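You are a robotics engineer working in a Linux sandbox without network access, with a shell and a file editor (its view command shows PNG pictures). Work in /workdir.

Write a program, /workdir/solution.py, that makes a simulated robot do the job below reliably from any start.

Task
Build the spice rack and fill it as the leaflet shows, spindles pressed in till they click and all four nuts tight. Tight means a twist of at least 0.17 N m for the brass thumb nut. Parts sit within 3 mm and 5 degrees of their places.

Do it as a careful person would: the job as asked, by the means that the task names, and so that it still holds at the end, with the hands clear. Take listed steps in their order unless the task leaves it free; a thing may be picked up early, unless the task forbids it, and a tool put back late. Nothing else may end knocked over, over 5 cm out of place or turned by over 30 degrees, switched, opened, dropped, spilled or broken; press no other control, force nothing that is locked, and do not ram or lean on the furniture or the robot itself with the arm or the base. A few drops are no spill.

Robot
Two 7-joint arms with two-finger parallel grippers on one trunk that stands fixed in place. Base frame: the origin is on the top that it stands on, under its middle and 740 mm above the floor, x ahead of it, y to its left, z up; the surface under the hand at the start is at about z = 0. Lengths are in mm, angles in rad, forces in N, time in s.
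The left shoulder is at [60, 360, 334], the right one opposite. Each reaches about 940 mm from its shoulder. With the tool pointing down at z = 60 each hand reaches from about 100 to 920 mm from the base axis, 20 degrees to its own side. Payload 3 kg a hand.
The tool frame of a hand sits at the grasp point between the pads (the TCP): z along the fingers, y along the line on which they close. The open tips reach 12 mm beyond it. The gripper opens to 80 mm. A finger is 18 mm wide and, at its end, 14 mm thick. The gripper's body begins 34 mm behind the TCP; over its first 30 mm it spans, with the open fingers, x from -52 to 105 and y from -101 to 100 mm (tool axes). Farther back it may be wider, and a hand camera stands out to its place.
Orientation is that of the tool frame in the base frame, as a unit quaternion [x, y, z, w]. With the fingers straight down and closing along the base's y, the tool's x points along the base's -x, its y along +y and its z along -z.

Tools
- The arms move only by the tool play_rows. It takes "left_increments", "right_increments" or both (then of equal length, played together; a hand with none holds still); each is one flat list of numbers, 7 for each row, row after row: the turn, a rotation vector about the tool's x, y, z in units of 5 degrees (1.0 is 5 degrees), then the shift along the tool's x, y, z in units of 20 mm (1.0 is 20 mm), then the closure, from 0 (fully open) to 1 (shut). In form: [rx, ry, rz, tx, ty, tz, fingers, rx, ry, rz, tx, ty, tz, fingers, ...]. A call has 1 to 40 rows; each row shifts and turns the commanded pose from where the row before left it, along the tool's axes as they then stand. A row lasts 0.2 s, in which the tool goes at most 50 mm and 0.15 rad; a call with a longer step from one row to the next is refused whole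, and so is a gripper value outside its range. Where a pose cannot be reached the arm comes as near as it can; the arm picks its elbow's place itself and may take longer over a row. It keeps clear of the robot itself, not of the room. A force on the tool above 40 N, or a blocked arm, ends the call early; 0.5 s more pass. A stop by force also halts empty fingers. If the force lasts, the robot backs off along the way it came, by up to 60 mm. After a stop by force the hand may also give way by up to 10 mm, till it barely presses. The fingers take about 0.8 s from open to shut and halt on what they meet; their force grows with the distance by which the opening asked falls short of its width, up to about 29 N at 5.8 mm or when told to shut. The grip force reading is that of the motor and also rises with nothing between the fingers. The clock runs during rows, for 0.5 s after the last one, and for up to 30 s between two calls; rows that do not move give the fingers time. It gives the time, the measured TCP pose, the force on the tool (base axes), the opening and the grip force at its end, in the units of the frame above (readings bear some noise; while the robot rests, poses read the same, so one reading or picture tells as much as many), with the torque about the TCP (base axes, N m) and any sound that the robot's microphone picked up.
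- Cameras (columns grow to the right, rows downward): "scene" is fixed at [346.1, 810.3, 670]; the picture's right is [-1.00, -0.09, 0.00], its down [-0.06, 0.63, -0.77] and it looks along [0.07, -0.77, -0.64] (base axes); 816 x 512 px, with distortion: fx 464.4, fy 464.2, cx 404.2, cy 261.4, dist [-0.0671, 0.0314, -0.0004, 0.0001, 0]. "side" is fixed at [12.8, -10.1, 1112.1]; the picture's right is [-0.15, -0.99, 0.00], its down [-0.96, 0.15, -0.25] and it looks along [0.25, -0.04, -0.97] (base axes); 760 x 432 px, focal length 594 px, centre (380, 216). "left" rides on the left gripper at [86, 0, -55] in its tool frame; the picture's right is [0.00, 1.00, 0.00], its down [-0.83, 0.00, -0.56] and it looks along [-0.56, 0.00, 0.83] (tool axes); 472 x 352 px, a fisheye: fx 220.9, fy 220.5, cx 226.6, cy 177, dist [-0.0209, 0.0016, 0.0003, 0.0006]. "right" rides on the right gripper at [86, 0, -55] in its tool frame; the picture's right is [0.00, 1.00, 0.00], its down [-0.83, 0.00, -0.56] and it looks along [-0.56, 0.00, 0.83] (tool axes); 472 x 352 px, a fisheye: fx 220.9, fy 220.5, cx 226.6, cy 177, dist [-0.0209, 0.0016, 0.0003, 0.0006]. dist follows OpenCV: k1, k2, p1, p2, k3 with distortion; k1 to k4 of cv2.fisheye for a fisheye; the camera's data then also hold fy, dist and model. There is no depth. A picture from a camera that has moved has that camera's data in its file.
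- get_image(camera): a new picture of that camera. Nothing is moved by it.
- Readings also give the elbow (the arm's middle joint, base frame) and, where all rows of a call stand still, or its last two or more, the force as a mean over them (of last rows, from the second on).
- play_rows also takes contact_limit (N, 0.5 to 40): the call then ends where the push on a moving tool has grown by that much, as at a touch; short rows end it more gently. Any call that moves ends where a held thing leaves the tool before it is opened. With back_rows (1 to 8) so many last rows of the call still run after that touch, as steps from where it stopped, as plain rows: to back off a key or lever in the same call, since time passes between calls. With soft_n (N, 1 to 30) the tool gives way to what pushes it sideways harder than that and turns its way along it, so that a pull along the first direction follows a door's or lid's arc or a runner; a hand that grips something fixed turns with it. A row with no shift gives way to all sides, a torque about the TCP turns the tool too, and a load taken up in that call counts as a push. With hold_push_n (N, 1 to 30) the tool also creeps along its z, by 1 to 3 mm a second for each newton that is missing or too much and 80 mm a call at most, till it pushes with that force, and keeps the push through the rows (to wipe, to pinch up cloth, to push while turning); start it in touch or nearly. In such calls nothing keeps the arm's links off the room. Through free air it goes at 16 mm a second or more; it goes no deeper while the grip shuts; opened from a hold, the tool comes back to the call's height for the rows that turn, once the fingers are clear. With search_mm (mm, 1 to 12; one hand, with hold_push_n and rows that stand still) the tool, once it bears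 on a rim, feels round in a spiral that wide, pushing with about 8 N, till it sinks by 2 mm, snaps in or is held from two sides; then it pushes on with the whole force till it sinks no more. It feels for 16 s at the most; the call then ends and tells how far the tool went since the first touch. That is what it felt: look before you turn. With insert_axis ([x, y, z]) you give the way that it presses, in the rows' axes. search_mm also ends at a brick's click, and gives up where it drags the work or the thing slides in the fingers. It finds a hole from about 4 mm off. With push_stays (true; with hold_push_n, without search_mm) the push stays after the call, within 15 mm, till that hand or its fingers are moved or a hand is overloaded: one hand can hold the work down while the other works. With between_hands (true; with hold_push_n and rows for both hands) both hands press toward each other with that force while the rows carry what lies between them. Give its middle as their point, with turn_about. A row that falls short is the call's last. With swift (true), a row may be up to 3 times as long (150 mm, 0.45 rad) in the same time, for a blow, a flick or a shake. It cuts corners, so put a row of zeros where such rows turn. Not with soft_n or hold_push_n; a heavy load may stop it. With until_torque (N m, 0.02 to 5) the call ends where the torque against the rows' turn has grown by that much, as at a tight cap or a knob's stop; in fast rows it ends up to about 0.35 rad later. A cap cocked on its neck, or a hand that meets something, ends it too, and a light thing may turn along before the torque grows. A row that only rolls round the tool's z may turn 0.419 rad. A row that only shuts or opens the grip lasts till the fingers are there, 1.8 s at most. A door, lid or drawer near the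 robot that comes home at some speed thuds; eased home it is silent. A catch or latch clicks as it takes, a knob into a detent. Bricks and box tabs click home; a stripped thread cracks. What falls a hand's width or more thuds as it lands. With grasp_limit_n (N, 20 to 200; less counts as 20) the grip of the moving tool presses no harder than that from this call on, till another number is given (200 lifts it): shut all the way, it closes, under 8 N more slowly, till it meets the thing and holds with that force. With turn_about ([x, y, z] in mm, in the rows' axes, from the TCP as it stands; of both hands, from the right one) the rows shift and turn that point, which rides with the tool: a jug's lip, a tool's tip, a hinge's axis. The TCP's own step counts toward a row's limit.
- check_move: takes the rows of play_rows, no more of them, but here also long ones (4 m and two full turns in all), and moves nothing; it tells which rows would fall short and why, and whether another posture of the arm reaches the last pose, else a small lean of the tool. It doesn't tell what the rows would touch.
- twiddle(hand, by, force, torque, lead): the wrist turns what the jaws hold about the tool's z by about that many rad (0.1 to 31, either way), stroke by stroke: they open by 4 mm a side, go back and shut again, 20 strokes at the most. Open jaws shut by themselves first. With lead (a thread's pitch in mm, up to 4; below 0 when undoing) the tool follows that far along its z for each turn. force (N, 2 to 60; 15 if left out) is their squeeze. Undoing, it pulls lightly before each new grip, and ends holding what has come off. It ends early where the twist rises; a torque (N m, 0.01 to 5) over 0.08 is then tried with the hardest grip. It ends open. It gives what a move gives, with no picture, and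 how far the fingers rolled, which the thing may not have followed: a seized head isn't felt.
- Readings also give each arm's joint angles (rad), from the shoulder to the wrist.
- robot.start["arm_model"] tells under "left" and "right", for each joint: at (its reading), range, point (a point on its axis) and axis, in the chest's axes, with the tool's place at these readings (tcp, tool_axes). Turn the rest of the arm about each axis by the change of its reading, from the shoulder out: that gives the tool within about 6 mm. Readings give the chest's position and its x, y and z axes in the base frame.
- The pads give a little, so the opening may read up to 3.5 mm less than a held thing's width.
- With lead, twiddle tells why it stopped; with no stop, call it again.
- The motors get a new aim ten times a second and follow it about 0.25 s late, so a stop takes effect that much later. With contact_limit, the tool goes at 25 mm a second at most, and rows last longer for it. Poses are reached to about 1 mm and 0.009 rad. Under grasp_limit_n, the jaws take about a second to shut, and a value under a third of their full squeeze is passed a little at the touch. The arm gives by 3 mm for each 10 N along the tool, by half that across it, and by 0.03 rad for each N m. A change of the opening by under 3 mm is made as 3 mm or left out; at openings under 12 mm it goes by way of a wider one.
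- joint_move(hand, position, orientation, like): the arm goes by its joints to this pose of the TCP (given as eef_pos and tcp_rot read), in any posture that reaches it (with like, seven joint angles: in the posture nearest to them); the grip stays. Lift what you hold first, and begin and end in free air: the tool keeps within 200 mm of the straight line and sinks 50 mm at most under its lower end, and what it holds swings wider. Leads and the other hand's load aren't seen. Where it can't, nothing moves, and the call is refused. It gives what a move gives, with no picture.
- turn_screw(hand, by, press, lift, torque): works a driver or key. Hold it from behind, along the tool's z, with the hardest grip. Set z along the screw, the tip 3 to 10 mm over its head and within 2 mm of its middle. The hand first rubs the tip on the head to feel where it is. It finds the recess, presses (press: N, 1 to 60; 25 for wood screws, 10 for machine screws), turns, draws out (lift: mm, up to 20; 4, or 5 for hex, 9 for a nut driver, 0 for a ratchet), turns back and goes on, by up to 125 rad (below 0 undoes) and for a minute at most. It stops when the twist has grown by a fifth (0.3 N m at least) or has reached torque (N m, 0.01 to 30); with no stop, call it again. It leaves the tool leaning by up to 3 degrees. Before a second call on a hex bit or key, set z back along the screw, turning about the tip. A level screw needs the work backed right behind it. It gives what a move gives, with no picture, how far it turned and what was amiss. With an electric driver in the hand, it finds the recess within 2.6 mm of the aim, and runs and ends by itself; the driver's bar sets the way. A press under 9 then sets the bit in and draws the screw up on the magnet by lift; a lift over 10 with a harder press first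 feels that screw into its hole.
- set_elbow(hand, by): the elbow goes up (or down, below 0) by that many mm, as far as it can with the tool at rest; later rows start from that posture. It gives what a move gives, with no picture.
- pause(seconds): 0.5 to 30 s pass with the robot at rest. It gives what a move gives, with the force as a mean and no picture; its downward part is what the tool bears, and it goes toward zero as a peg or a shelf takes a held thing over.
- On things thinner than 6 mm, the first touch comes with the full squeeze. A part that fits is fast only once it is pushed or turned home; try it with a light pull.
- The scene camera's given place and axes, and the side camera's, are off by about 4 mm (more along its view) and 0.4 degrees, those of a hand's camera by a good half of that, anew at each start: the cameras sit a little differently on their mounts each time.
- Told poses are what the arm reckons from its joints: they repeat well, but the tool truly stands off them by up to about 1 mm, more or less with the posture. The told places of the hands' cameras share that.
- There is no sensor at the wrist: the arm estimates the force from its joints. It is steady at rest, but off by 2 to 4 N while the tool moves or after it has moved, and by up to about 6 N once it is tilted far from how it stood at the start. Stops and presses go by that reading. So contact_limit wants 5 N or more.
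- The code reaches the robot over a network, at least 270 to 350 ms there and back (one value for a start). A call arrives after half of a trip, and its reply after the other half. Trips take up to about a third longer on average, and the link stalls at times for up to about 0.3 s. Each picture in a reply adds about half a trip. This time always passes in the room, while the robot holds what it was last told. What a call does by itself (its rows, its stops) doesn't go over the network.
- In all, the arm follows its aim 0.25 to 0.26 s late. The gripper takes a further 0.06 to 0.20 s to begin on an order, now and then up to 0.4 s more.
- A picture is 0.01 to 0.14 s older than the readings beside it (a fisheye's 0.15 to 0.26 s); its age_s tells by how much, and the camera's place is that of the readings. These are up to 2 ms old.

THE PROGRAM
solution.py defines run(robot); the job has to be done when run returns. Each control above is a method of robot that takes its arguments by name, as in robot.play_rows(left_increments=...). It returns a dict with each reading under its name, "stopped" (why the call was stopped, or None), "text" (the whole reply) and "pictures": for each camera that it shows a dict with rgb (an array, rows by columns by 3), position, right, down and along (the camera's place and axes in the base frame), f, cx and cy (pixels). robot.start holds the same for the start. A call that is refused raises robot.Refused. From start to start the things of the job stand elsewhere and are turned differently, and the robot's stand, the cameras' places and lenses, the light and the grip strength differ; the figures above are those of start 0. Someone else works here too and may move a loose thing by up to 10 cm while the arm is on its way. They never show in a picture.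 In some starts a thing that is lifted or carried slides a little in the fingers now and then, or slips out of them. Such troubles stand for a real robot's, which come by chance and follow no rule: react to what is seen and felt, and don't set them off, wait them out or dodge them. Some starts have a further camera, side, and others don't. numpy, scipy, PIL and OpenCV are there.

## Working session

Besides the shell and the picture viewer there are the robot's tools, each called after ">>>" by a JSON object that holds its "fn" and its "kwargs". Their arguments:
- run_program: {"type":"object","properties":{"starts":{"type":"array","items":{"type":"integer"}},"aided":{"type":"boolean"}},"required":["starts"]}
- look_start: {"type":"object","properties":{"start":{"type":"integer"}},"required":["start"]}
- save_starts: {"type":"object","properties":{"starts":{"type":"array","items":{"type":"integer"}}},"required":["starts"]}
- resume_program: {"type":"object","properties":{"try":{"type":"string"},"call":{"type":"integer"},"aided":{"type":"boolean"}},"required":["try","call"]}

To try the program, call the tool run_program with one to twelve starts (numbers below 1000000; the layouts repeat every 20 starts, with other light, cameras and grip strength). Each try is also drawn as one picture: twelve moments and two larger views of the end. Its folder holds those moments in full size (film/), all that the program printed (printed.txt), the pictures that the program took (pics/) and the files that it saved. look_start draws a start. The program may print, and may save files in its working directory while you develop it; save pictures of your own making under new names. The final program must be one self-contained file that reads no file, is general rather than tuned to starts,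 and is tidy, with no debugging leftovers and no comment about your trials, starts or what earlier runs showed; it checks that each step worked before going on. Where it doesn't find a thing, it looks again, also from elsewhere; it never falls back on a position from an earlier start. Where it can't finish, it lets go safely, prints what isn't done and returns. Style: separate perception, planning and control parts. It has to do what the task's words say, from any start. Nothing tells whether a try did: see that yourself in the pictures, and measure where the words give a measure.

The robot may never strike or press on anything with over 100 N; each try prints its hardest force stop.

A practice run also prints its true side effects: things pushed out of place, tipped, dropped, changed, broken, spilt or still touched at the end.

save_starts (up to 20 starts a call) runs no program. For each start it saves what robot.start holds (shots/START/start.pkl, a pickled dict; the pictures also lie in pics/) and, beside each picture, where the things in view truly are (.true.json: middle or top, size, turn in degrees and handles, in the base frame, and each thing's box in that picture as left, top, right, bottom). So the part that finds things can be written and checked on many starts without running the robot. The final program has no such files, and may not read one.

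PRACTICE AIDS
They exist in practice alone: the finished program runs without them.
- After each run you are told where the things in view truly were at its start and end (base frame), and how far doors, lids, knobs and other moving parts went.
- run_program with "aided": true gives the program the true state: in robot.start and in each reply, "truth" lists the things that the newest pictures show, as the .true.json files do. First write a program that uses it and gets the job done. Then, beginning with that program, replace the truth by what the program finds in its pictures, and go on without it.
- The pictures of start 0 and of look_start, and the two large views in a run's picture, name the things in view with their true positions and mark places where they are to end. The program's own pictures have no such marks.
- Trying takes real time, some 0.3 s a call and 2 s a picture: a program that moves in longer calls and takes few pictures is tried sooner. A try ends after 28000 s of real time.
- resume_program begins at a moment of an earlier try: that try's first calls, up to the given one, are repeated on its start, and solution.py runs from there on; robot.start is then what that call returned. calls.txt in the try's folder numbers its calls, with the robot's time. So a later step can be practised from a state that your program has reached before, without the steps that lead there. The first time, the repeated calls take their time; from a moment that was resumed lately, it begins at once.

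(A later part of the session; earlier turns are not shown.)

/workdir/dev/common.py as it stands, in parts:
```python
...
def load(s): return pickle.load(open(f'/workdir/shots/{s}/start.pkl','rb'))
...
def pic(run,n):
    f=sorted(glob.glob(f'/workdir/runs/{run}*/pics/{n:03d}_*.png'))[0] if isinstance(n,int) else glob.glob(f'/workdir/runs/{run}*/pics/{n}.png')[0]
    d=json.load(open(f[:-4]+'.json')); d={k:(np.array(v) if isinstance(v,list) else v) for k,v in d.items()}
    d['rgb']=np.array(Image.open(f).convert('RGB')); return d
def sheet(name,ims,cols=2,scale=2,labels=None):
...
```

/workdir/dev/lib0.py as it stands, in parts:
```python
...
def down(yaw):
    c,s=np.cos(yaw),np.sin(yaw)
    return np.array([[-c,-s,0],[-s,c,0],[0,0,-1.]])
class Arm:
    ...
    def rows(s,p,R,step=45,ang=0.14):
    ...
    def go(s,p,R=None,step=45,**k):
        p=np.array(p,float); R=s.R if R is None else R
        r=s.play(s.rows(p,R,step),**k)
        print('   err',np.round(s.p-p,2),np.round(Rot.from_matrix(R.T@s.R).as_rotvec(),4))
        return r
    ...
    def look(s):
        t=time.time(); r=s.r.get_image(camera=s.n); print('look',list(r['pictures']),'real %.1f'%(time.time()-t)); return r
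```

View /workdir/dev/a.png

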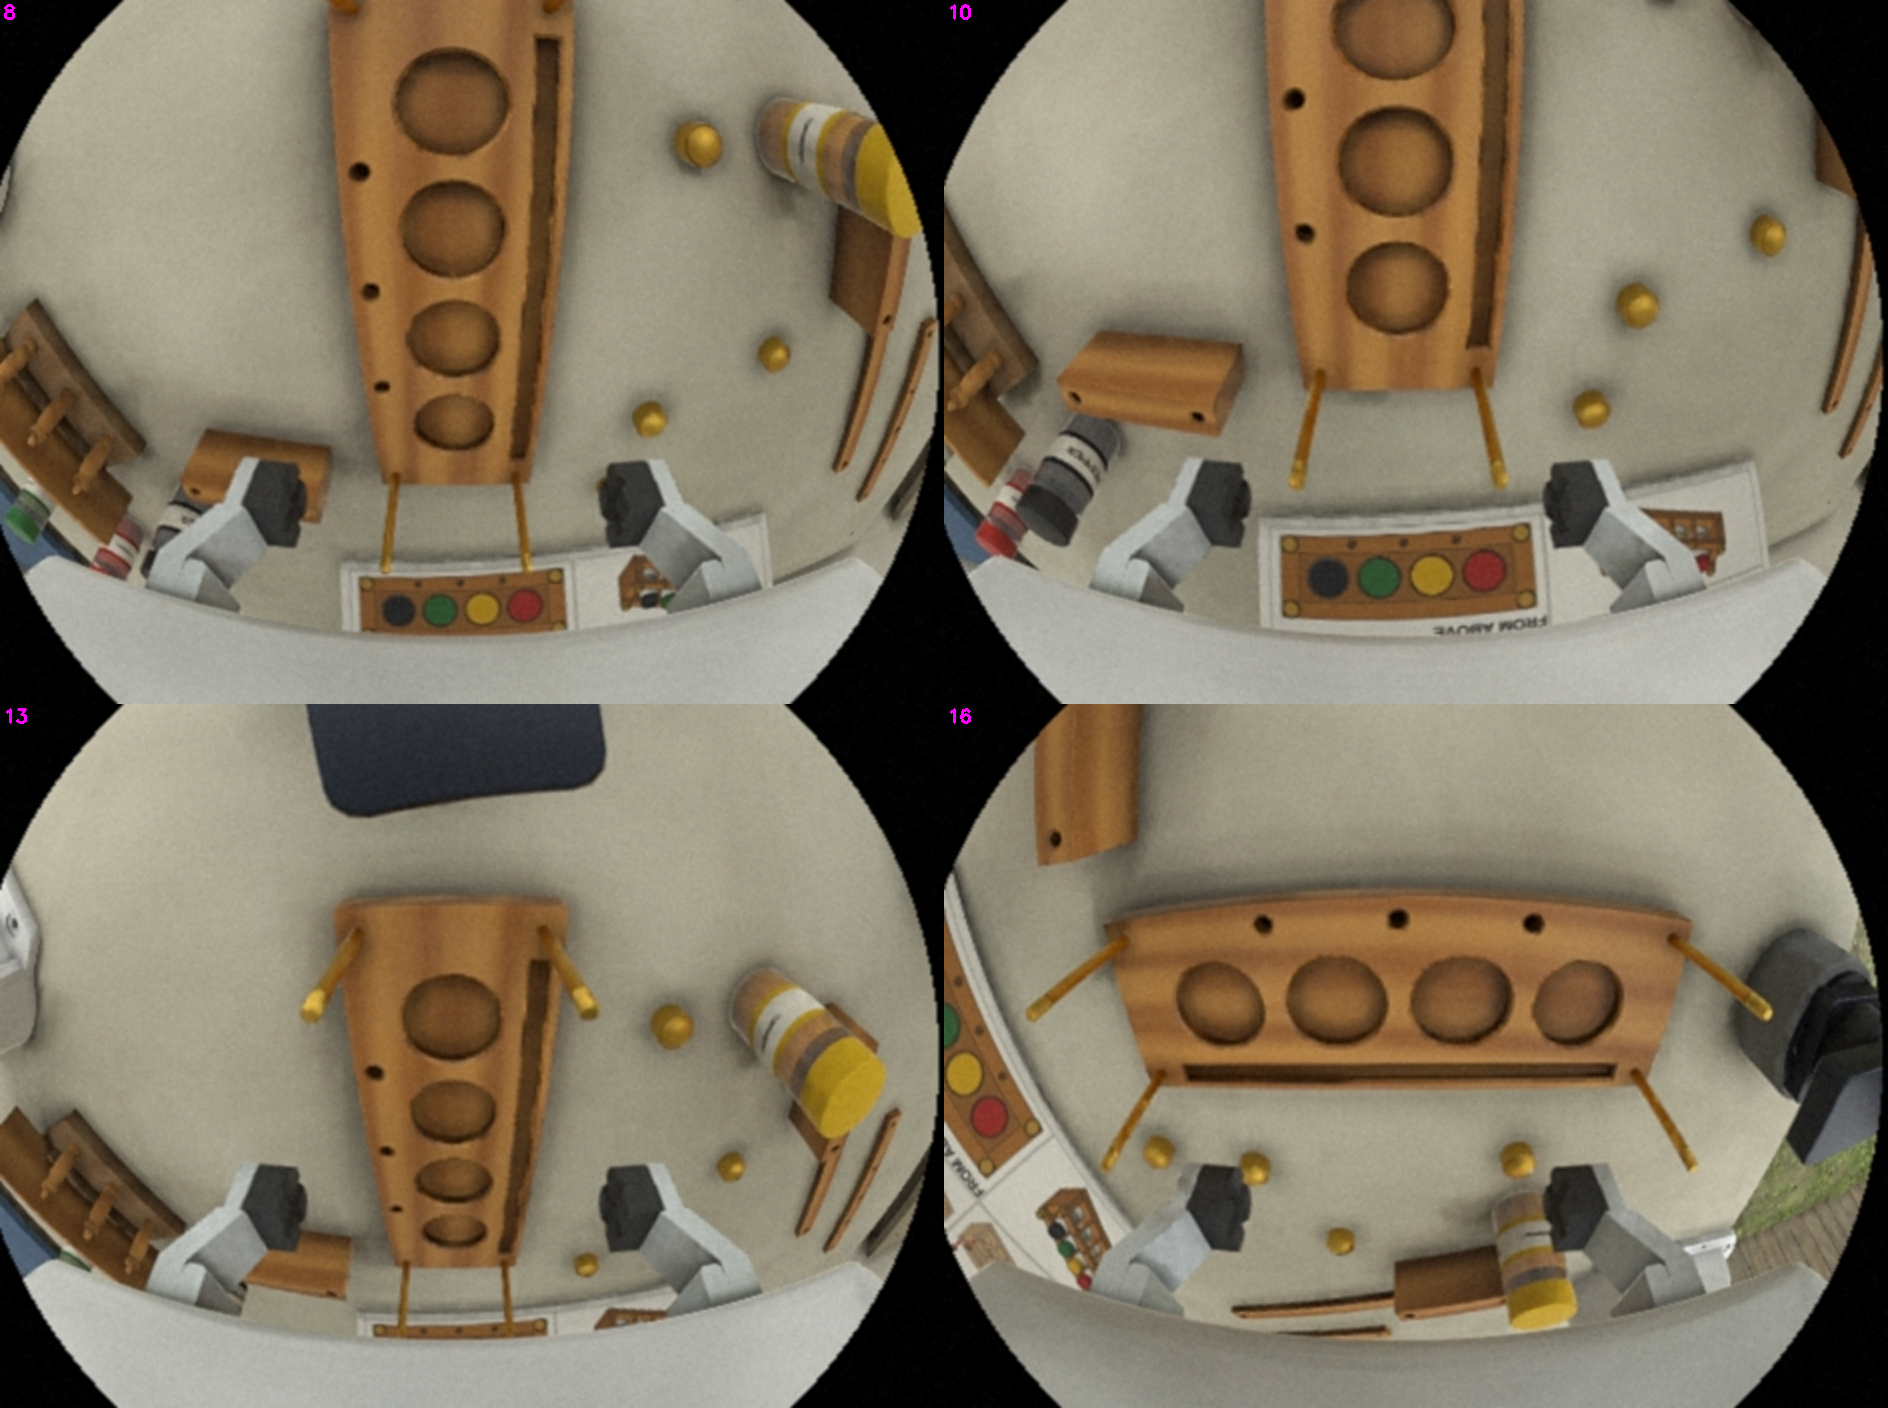

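View /workdir/dev/b.png

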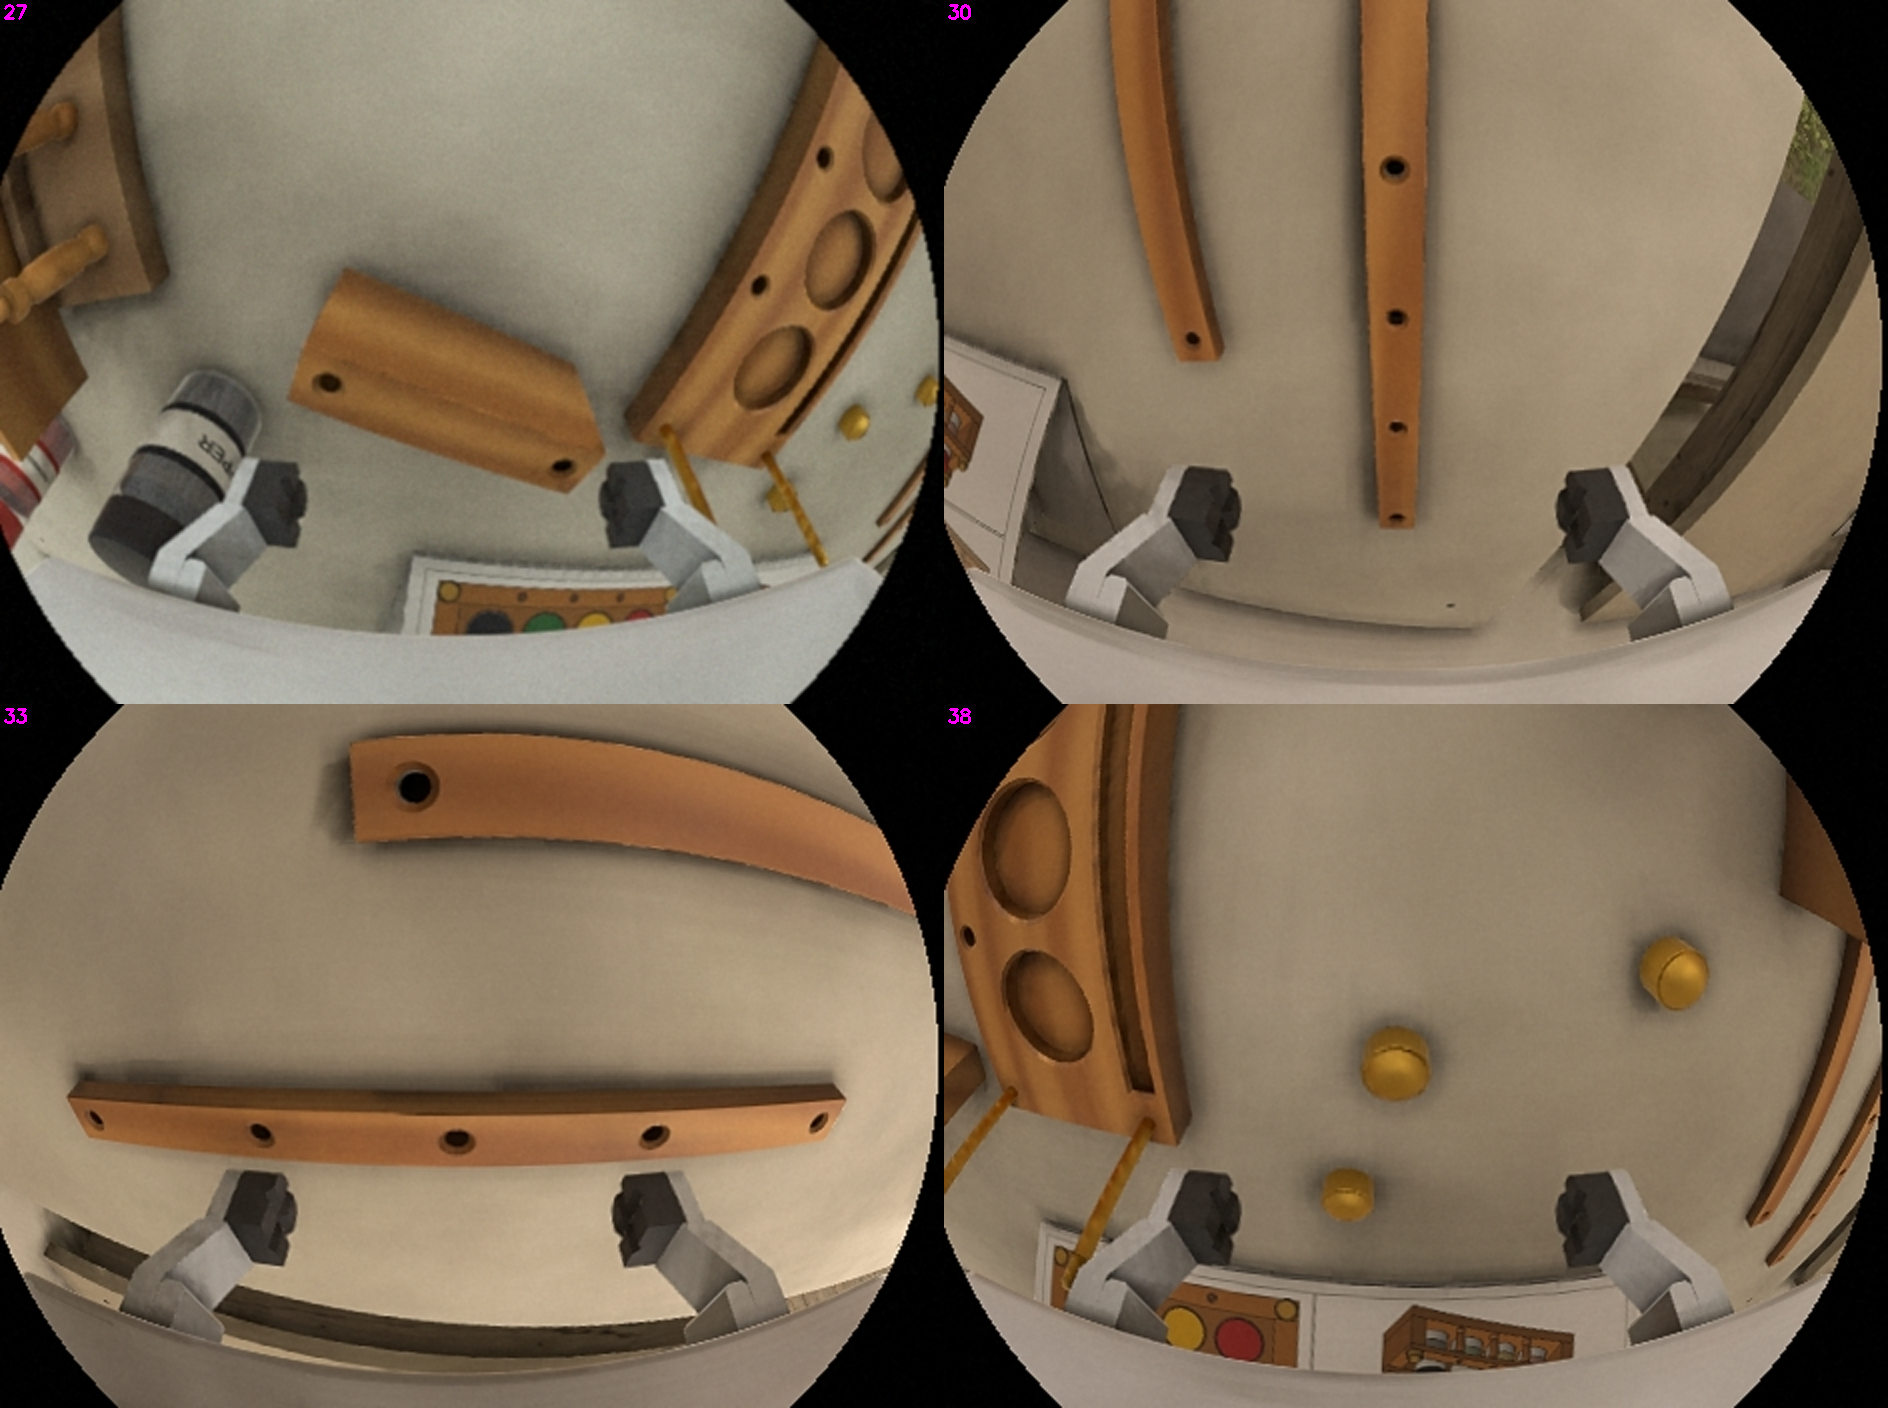

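```bash
cd /workdir/dev; cat >> common.py <<'E'
def project(c,P):
    P=np.asarray(P,float)-c['position']
    x,y,z=P@c['right'],P@c['down'],P@c['along']
    if c.get('model')=='fisheye':
        r=np.hypot(x,y)+1e-12; th=np.arctan2(r,z); k=c['dist']; t2=th*th
        s=th*(1+t2*(k[0]+t2*(k[1]+t2*(k[2]+t2*k[3]))))/r
        a,b=x*s,y*s
    else:
        a,b=x/z,y/z
        if 'dist' in c:
            k1,k2,p1,p2,k3=c['dist']; r2=a*a+b*b; m=1+r2*(k1+r2*(k2+r2*k3))
            a,b=a*m+2*p1*a*b+p2*(r2+2*a*a), b*m+p1*(r2+2*b*b)+2*p2*a*b
    return np.stack([c['cx']+c['f']*a,c['cy']+c.get('fy',c['f'])*b],-1)
def plane(c,o,u,v,ur,vr,res):
    U,V=np.meshgrid(np.arange(ur[0],ur[1],res),np.arange(vr[1],vr[0],-res))
    P=np.array(o)+U[...,None]*np.array(u)+V[...,None]*np.array(v)
    q=project(c,P).astype(np.float32)
    return cv2.remap(c['rgb'],q[...,0],q[...,1],cv2.INTER_CUBIC)
def top(c,x,y,yaw,z,ur,vr,res,grid=10):
    a=np.radians(yaw); im=plane(c,[x,y,z],[np.cos(a),np.sin(a),0],[-np.sin(a),np.cos(a),0],ur,vr,res)
    if grid:
      for u in range(int(np.ceil(ur[0]/grid))*grid,ur[1],grid):
        for v in range(int(np.ceil(vr[0]/grid))*grid,vr[1],grid):
            cv2.circle(im,(int(round((u-ur[0])/res)),int(round((vr[1]-v)/res))),2 if u==0 or v==0 else 1,(0,0,255),-1)
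    return im
E
python3 -c "
from common import *
ims=[top(pic('002',i),252,-32,-9,18,(-150,150),(-60,60),0.25) for i in (8,13,16)]
sheet('a.png',ims,1,1)
"
```

```text
(no output)
```

View /workdir/dev/a.png

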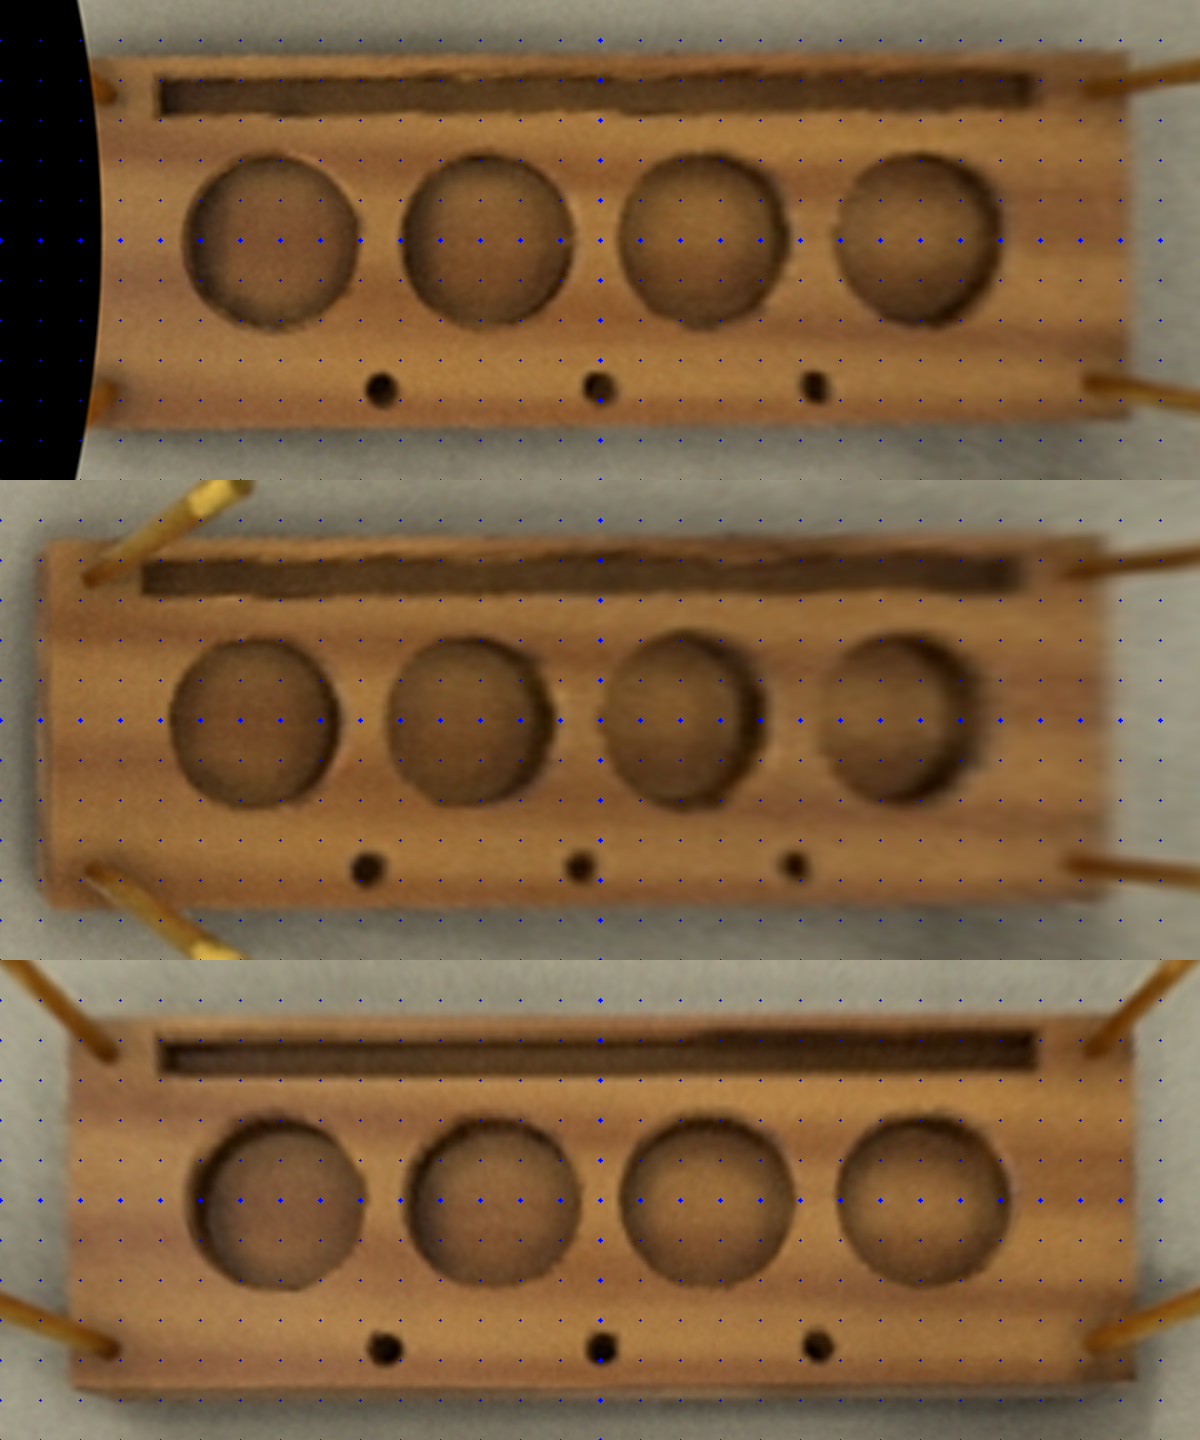

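```bash
cd /workdir; cat >> dev/lib0.py <<'E'
    def jm(s,p,R,like=None):
        t=time.time()
        k={} if like is None else dict(like=[float(x) for x in like])
        try: r=s.r.joint_move(hand=s.n,position=[float(x) for x in p],orientation=[float(x) for x in Rot.from_matrix(R).as_quat()],**k)
        except s.r.Refused as e:
            print('jm refused',s.n,p,e,'real %.1f'%(time.time()-t)); return None
        s.S['last']=r
        print('jm',s.n,'t=%.1f'%r['time'],r[s.n+'_eef_pos'],r[s.n+'_joint angles'],r['stopped'],'real %.1f'%(time.time()-t)); return r
    def check(s,p,R):
        t=time.time()
        r=s.r.check_move(**{s.n+'_increments':[float(x) for row in s.rows(np.array(p,float),R,1e4,10) for x in row]})
        print('check',s.n,p,{k:v for k,v in r.items() if k not in('truth',)},'real %.1f'%(time.time()-t))
E
cat dev/lib0.py > solution.py; cat >> solution.py <<'E'
def run(robot):
    S={'last':robot.start}
    L,R=Arm(robot,'left',S),Arm(robot,'right',S)
    R.check([277,-336,200],down(0))
    R.check([228,-348,60],down(0))
    R.check([228,-348,60],down(np.pi/2))
    R.check([400,-348,60],down(0))
    R.check([91,-507,80],down(-np.pi/2))
    R.check([-21,-488,80],down(-np.pi))
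    L.check([143,432,14],down(np.pi))
    L.check([160,416,14],down(np.pi))
    L.go([696,44,400]); L.go([400,150,400])
    R.jm([400,-200,300],down(0))
    # left camera looks at the right hand
    def lookat(eye,tgt):
        a=np.array(tgt,float)-eye; a/=np.linalg.norm(a); r=np.cross(a,[0,0,1.]); r/=np.linalg.norm(r); r=-r; d=np.cross(a,r)
        C=np.array([[0,1,0],[-0.8277,0,-0.5611],[-0.5611,0,0.8277]]).T
        Rt=np.array([r,d,a]).T@C.T
        return eye-Rt@[86,0,-55],Rt
    L.jm(*lookat(np.array([400,130,380.]),[400,-200,380])); L.look()
    R.go(R.p,down(np.pi/2)); L.look()
    R.go(R.p,down(-np.pi/2)); L.look()
    R.go(R.p,down(0))
    L.jm(*lookat(np.array([350,130,350.]),[0,0,150])); L.look()
    L.jm(*lookat(np.array([350,-20,250.]),[60,-360,150])); L.look()
    R.jm([277,-336,200],down(0))
    L.look()
    R.jm([228,-348,150],down(np.pi))
    L.look()
    robot.get_image(camera='scene')
E
```

```text
(no output)
```

>>> {"fn": "run_program", "kwargs": {"starts": [0]}}

```text
start 0: the program ran to its end; ended at 36 s after 27 calls; force stops 0; side effects: none; picture: runs/003_start0/film.png
truly, at the start (base frame, mm): rack shelf board middle [252.0, -32.0, 45.0], turned -9.0 degrees; end board middle [244.0, 220.0, 25.0], turned 98.0 degrees; end board middle [356.0, -181.0, 25.0], turned -16.0 degrees; bored rail middle [462.0, 412.0, 5.0], turned -168.0 degrees; grooved rail middle [365.0, 300.0, 5.0], turned 14.0 degrees; back board middle [288.0, -383.0, 46.0], turned 14.0 degrees; paprika jar middle [472.0, -438.0, 46.0], turned -28.0 degrees; turmeric jar middle [189.0, 154.0, 46.0], turned 121.0 degrees; oregano jar middle [385.0, -507.0, 46.0], turned 46.0 degrees; pepper jar middle [412.0, -283.0, 46.0], turned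 -167.0 degrees; gallery spindle middle [228.0, -348.0, 40.0], turned -76.0 degrees; gallery spindle middle [277.0, -336.0, 40.0], turned -76.0 degrees; gallery spindle middle [326.0, -325.0, 40.0], turned -76.0 degrees; brass thumb nut middle [365.0, 78.0, 9.0], turned 70.0 degrees; brass thumb nut middle [433.0, 57.0, 9.0], turned -80.0 degrees; brass thumb nut middle [195.0, 93.0, 9.0], turned 92.0 degrees
truly, at the end (base frame, mm): rack shelf board middle [252.0, -32.0, 45.0], turned -9.0 degrees; end board middle [244.0, 220.0, 25.0], turned 98.0 degrees; end board middle [356.0, -181.0, 25.0], turned -16.0 degrees; bored rail middle [462.0, 412.0, 5.0], turned -168.0 degrees; grooved rail middle [365.0, 300.0, 5.0], turned 14.0 degrees; back board middle [288.0, -383.0, 46.0], turned 14.0 degrees; paprika jar middle [472.0, -438.0, 46.0], turned -28.0 degrees; turmeric jar middle [189.0, 154.0, 46.0], turned 121.0 degrees; oregano jar middle [385.0, -507.0, 46.0], turned 46.0 degrees; pepper jar middle [412.0, -283.0, 46.0], turned -167.0 degrees; gallery spindle middle [228.0, -348.0, 40.0], turned -76.0 degrees; gallery spindle middle [277.0, -336.0, 40.0], turned -76.0 degrees; gallery spindle middle [326.0, -325.0, 40.0], turned -76.0 degrees; brass thumb nut middle [365.0, 78.0, 9.0], turned 70.0 degrees; brass thumb nut middle [433.0, 57.0, 9.0], turned -80.0 degrees; brass thumb nut middle [195.0, 93.0, 9.0], turned 92.0 degrees
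d 1.868 rad; no clear posture reaches the last pose from here)', 'right hand would fall short': 'row 1 (row 1: joint 2, 4 at its end (1 is at the shoulder); short by 357.0 mm and 1.868 rad; no clear posture reaches the last pose from here)', 'pictures': {}} real 0.3
check left [143, 432, 14] {'stopped': None, 'text': "left hand would fall short: row 1 (row 1: the arm would meet the robot's body; short by 225.0 mm and 0.96 rad; no clear posture reaches the last pose from here)", 'left hand would fall short': "row 1 (row 1: the arm would meet the robot's body; short by 225.0 mm and 0.96 rad; no clear posture reaches the last pose from here)", 'pictures': {}} real 0.4
check left [160, 416, 14] {'stopped': None, 'text': 'left hand would fall short: row 1 (row 1: joint 4 at its end (1 is at the shoulder); short by 199.0 mm and 0.89 rad; no clear posture reaches the last pose from here)', 'left hand would fall short': 'row 1 (row 1: joint 4 at its end (1 is at the shoulder); short by 199.0 mm and 0.89 rad; no clear posture reaches the last pose from here)', 'pictures': {}} real 0.4
play left 3 {} t=3.9 [695.5, 43.7, 399.4] [0.6, -0.9, -0.4] 80.0 None [] real 0.4
   err [-0.5 -0.3 -0.6] [0. 0. 0.]
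play left 7 {} t=6.8 [401.5, 150.0, 401.1] [0.6, 0.0, 0.3] 80.0 None [] real 0.7
   err [1.5 0.  1.1] [-0.002 -0.    -0.   ]
jm right t=8.2 [400.1, -199.9, 299.8] [0.122, -0.517, 0.311, 2.649, 0.176, 0.997, 0.3] None real 0.7
jm left t=12.1 [400.0, 36.7, 420.5] [1.754, -1.063, -1.093, 2.641, -0.368, 0.436, -0.665] None real 0.9
look ['left'] real 1.0
play right 12 {} t=15.8 [399.7, -200.3, 300.0] [1.9, 1.5, -0.8] 80.0 None [] real 0.7
   err [-0.4 -0.4  0.3] [ 0.0014 -0.0014 -0.0085]
look ['left'] real 0.8
play right 23 {} t=21.8 [400.0, -200.3, 299.6] [-0.2, -0.3, -0.1] 80.0 None [] real 1.1
   err [ 0.3  0.  -0.4] [ 0.     -0.0028  0.0071]
look ['left'] real 0.8
play right 12 {} t=23.9 [398.6, -198.0, 300.7] [1.3, 1.5, -0.4] 80.0 None [] real 0.4
   err [-1.4  2.3  1.1] [0.0042 0.     1.1938]
jm left t=26.2 [254.4, 94.9, 341.2] [1.929, -1.171, -1.021, 2.59, -0.431, 1.386, -1.388] None real 0.5
look ['left'] real 0.7
jm refused left [284.89768337 -96.32685398 268.86985058] it found no way there; nothing moved real 0.2
look ['left'] real 0.8
jm refused right [277, -336, 200] it found no way there; nothing moved real 0.1
look ['left'] real 0.5
jm right t=34.5 [227.7, -348.0, 149.8] [-0.913, -0.38, 0.75, 2.946, -2.621, -0.539, -0.654] None real 1.6
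look ['left'] real 0.9
```

```bash
cd /workdir/runs/003_start0; grep check printed.txt | cut -c1-260; ls pics | grep png | tr '\n' ' '; cd ../../dev; python3 -c "
from common import *
import glob
fs=sorted(glob.glob('/workdir/runs/003*/pics/0[0-9][0-9]_left.png'))[1:]
sheet('a.png',[np.array(Image.open(f)) for f in fs[:4]],2,2)
"
```

```text
check right [277, -336, 200] {'stopped': None, 'text': "right hand would fall short: row 1 (row 1: the arm would meet the robot's body; short by 35.0 mm and 0.0 rad; no clear posture reaches the last pose from here; it does with the tool turned by [-0.192, 0.1
check right [228, -348, 60] {'stopped': None, 'text': "right hand would fall short: row 1 (row 1: the arm would meet the robot's body; short by 144.0 mm and 0.0 rad; no clear posture reaches the last pose from here; it does with the tool turned by [0.0, 0.524,
check right [228, -348, 60] {'stopped': None, 'text': "right hand would fall short: row 1 (row 1: the arm would meet the robot's body; short by 152.0 mm and 0.611 rad; no clear posture reaches the last pose from here; it does with the tool turned by [0.0, 0.52
check right [400, -348, 60] {'stopped': None, 'text': 'every row is in reach', 'every row is in reach': '', 'pictures': {}} real 0.1
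check right [91, -507, 80] {'stopped': None, 'text': "right hand would fall short: row 1 (row 1: the arm would meet the robot's body; short by 267.0 mm and 0.82 rad; no clear posture reaches the last pose from here; it does with the tool turned by [0.524, 0.0,
check right [-21, -488, 80] {'stopped': None, 'text': 'right hand would fall short: row 1 (row 1: joint 2, 4 at its end (1 is at the shoulder); short by 357.0 mm and 1.868 rad; no clear posture reaches the last pose from here)', 'right hand would fall short': 
check left [143, 432, 14] {'stopped': None, 'text': "left hand would fall short: row 1 (row 1: the arm would meet the robot's body; short by 225.0 mm and 0.96 rad; no clear posture reaches the last pose from here)", 'left hand would fall short': "row 1 (row 1:
check left [160, 416, 14] {'stopped': None, 'text': 'left hand would fall short: row 1 (row 1: joint 4 at its end (1 is at the shoulder); short by 199.0 mm and 0.89 rad; no clear posture reaches the last pose from here)', 'left hand would fall short': 'row 1 (
000_left.png 000_right.png 000_scene.png 000_side.png 015_left.png 017_left.png 020_left.png 023_left.png 026_left.png 028_left.png 031_left.png 032_scene.png 
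```

View /workdir/dev/a.png

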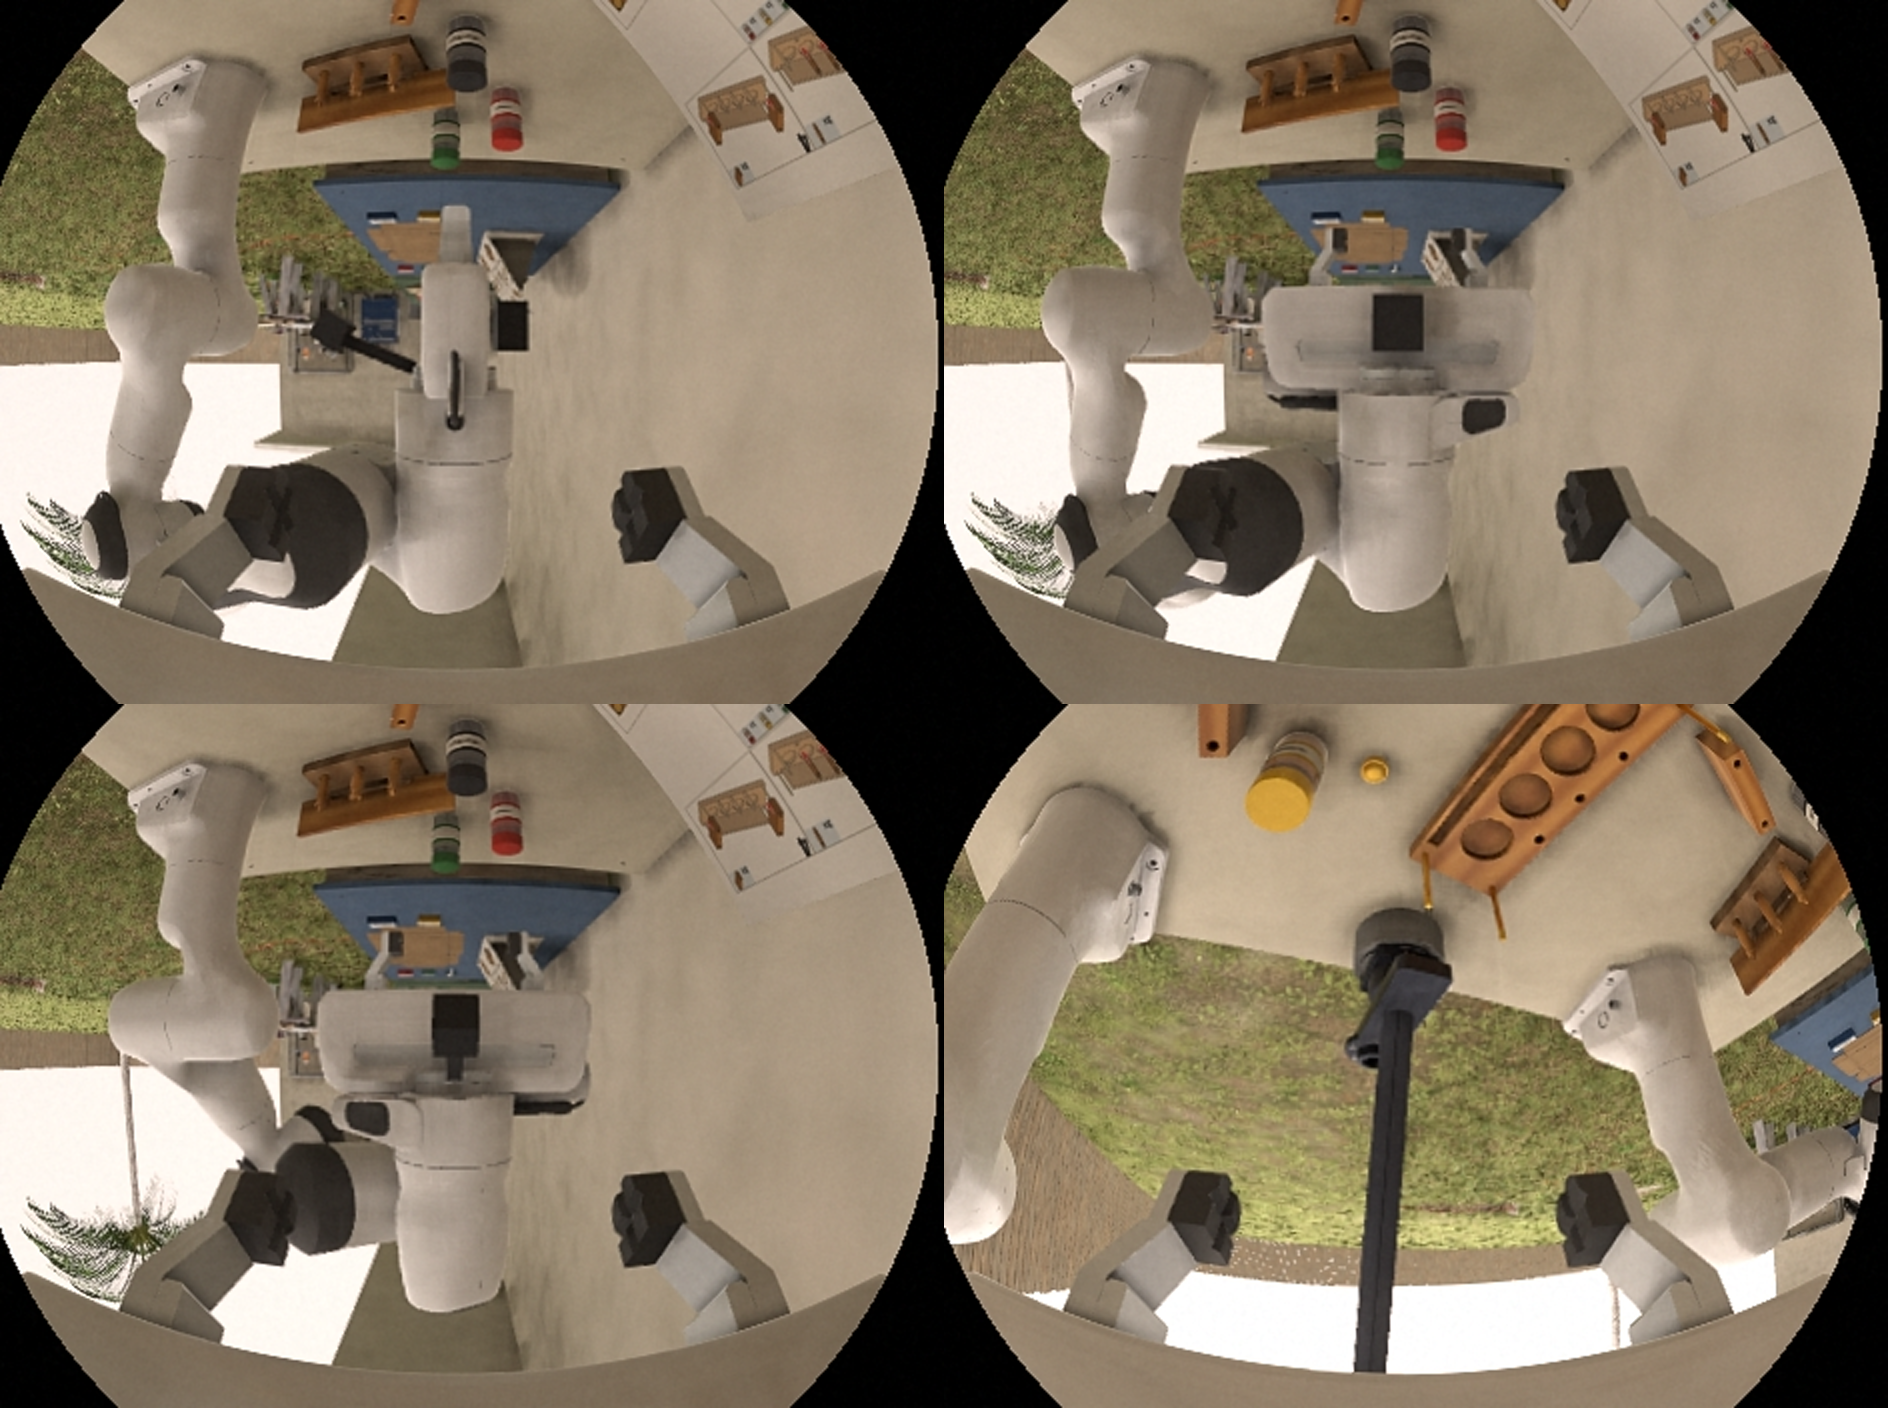

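```bash
cd /workdir/dev; python3 -c "
from common import *
def g(im,ur,vr,res,grid=20):
    for u in range(int(np.ceil(ur[0]/grid))*grid,ur[1],grid):
        for v in range(int(np.ceil(vr[0]/grid))*grid,vr[1],grid):
            cv2.circle(im,(int(round((u-ur[0])/res)),int(round((vr[1]-v)/res))),3 if u%100==0 and v%100==0 else 1,(255,0,0),-1)
    return im
ur,vr=(-140,140),(-30,330)
ims=[g(plane(pic('003',i),[400,-200+dy,300],[1,0,0],[0,0,1],ur,vr,0.5),ur,vr,0.5) for i,dy in ((15,0),(17,20),(20,20))]
sheet('a.png',ims,3,1)
ims=[top(load(s)['pictures']['side'],0,0,-90,z,(-500,500),(-200,200),1.25,50) for s,z in ((0,0),(0,120),(17,0),(17,120))]
sheet('b.png',ims,2,1)
"; grep check ../runs/003_start0/printed.txt | cut -c150-380 | head -3
```

```text
 mm and 0.0 rad; no clear posture reaches the last pose from here; it does with the tool turned by [-0.192, 0.192, 0.0] rad about the base axes)", 'right hand would fall short': "row 1 (row 1: the arm would meet the robot's body; s
 mm and 0.0 rad; no clear posture reaches the last pose from here; it does with the tool turned by [0.0, 0.524, 0.0] rad about the base axes)", 'right hand would fall short': "row 1 (row 1: the arm would meet the robot's body; shor
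 mm and 0.611 rad; no clear posture reaches the last pose from here; it does with the tool turned by [0.0, 0.524, 0.0] rad about the base axes)", 'right hand would fall short': "row 1 (row 1: the arm would meet the robot's body; sh
```

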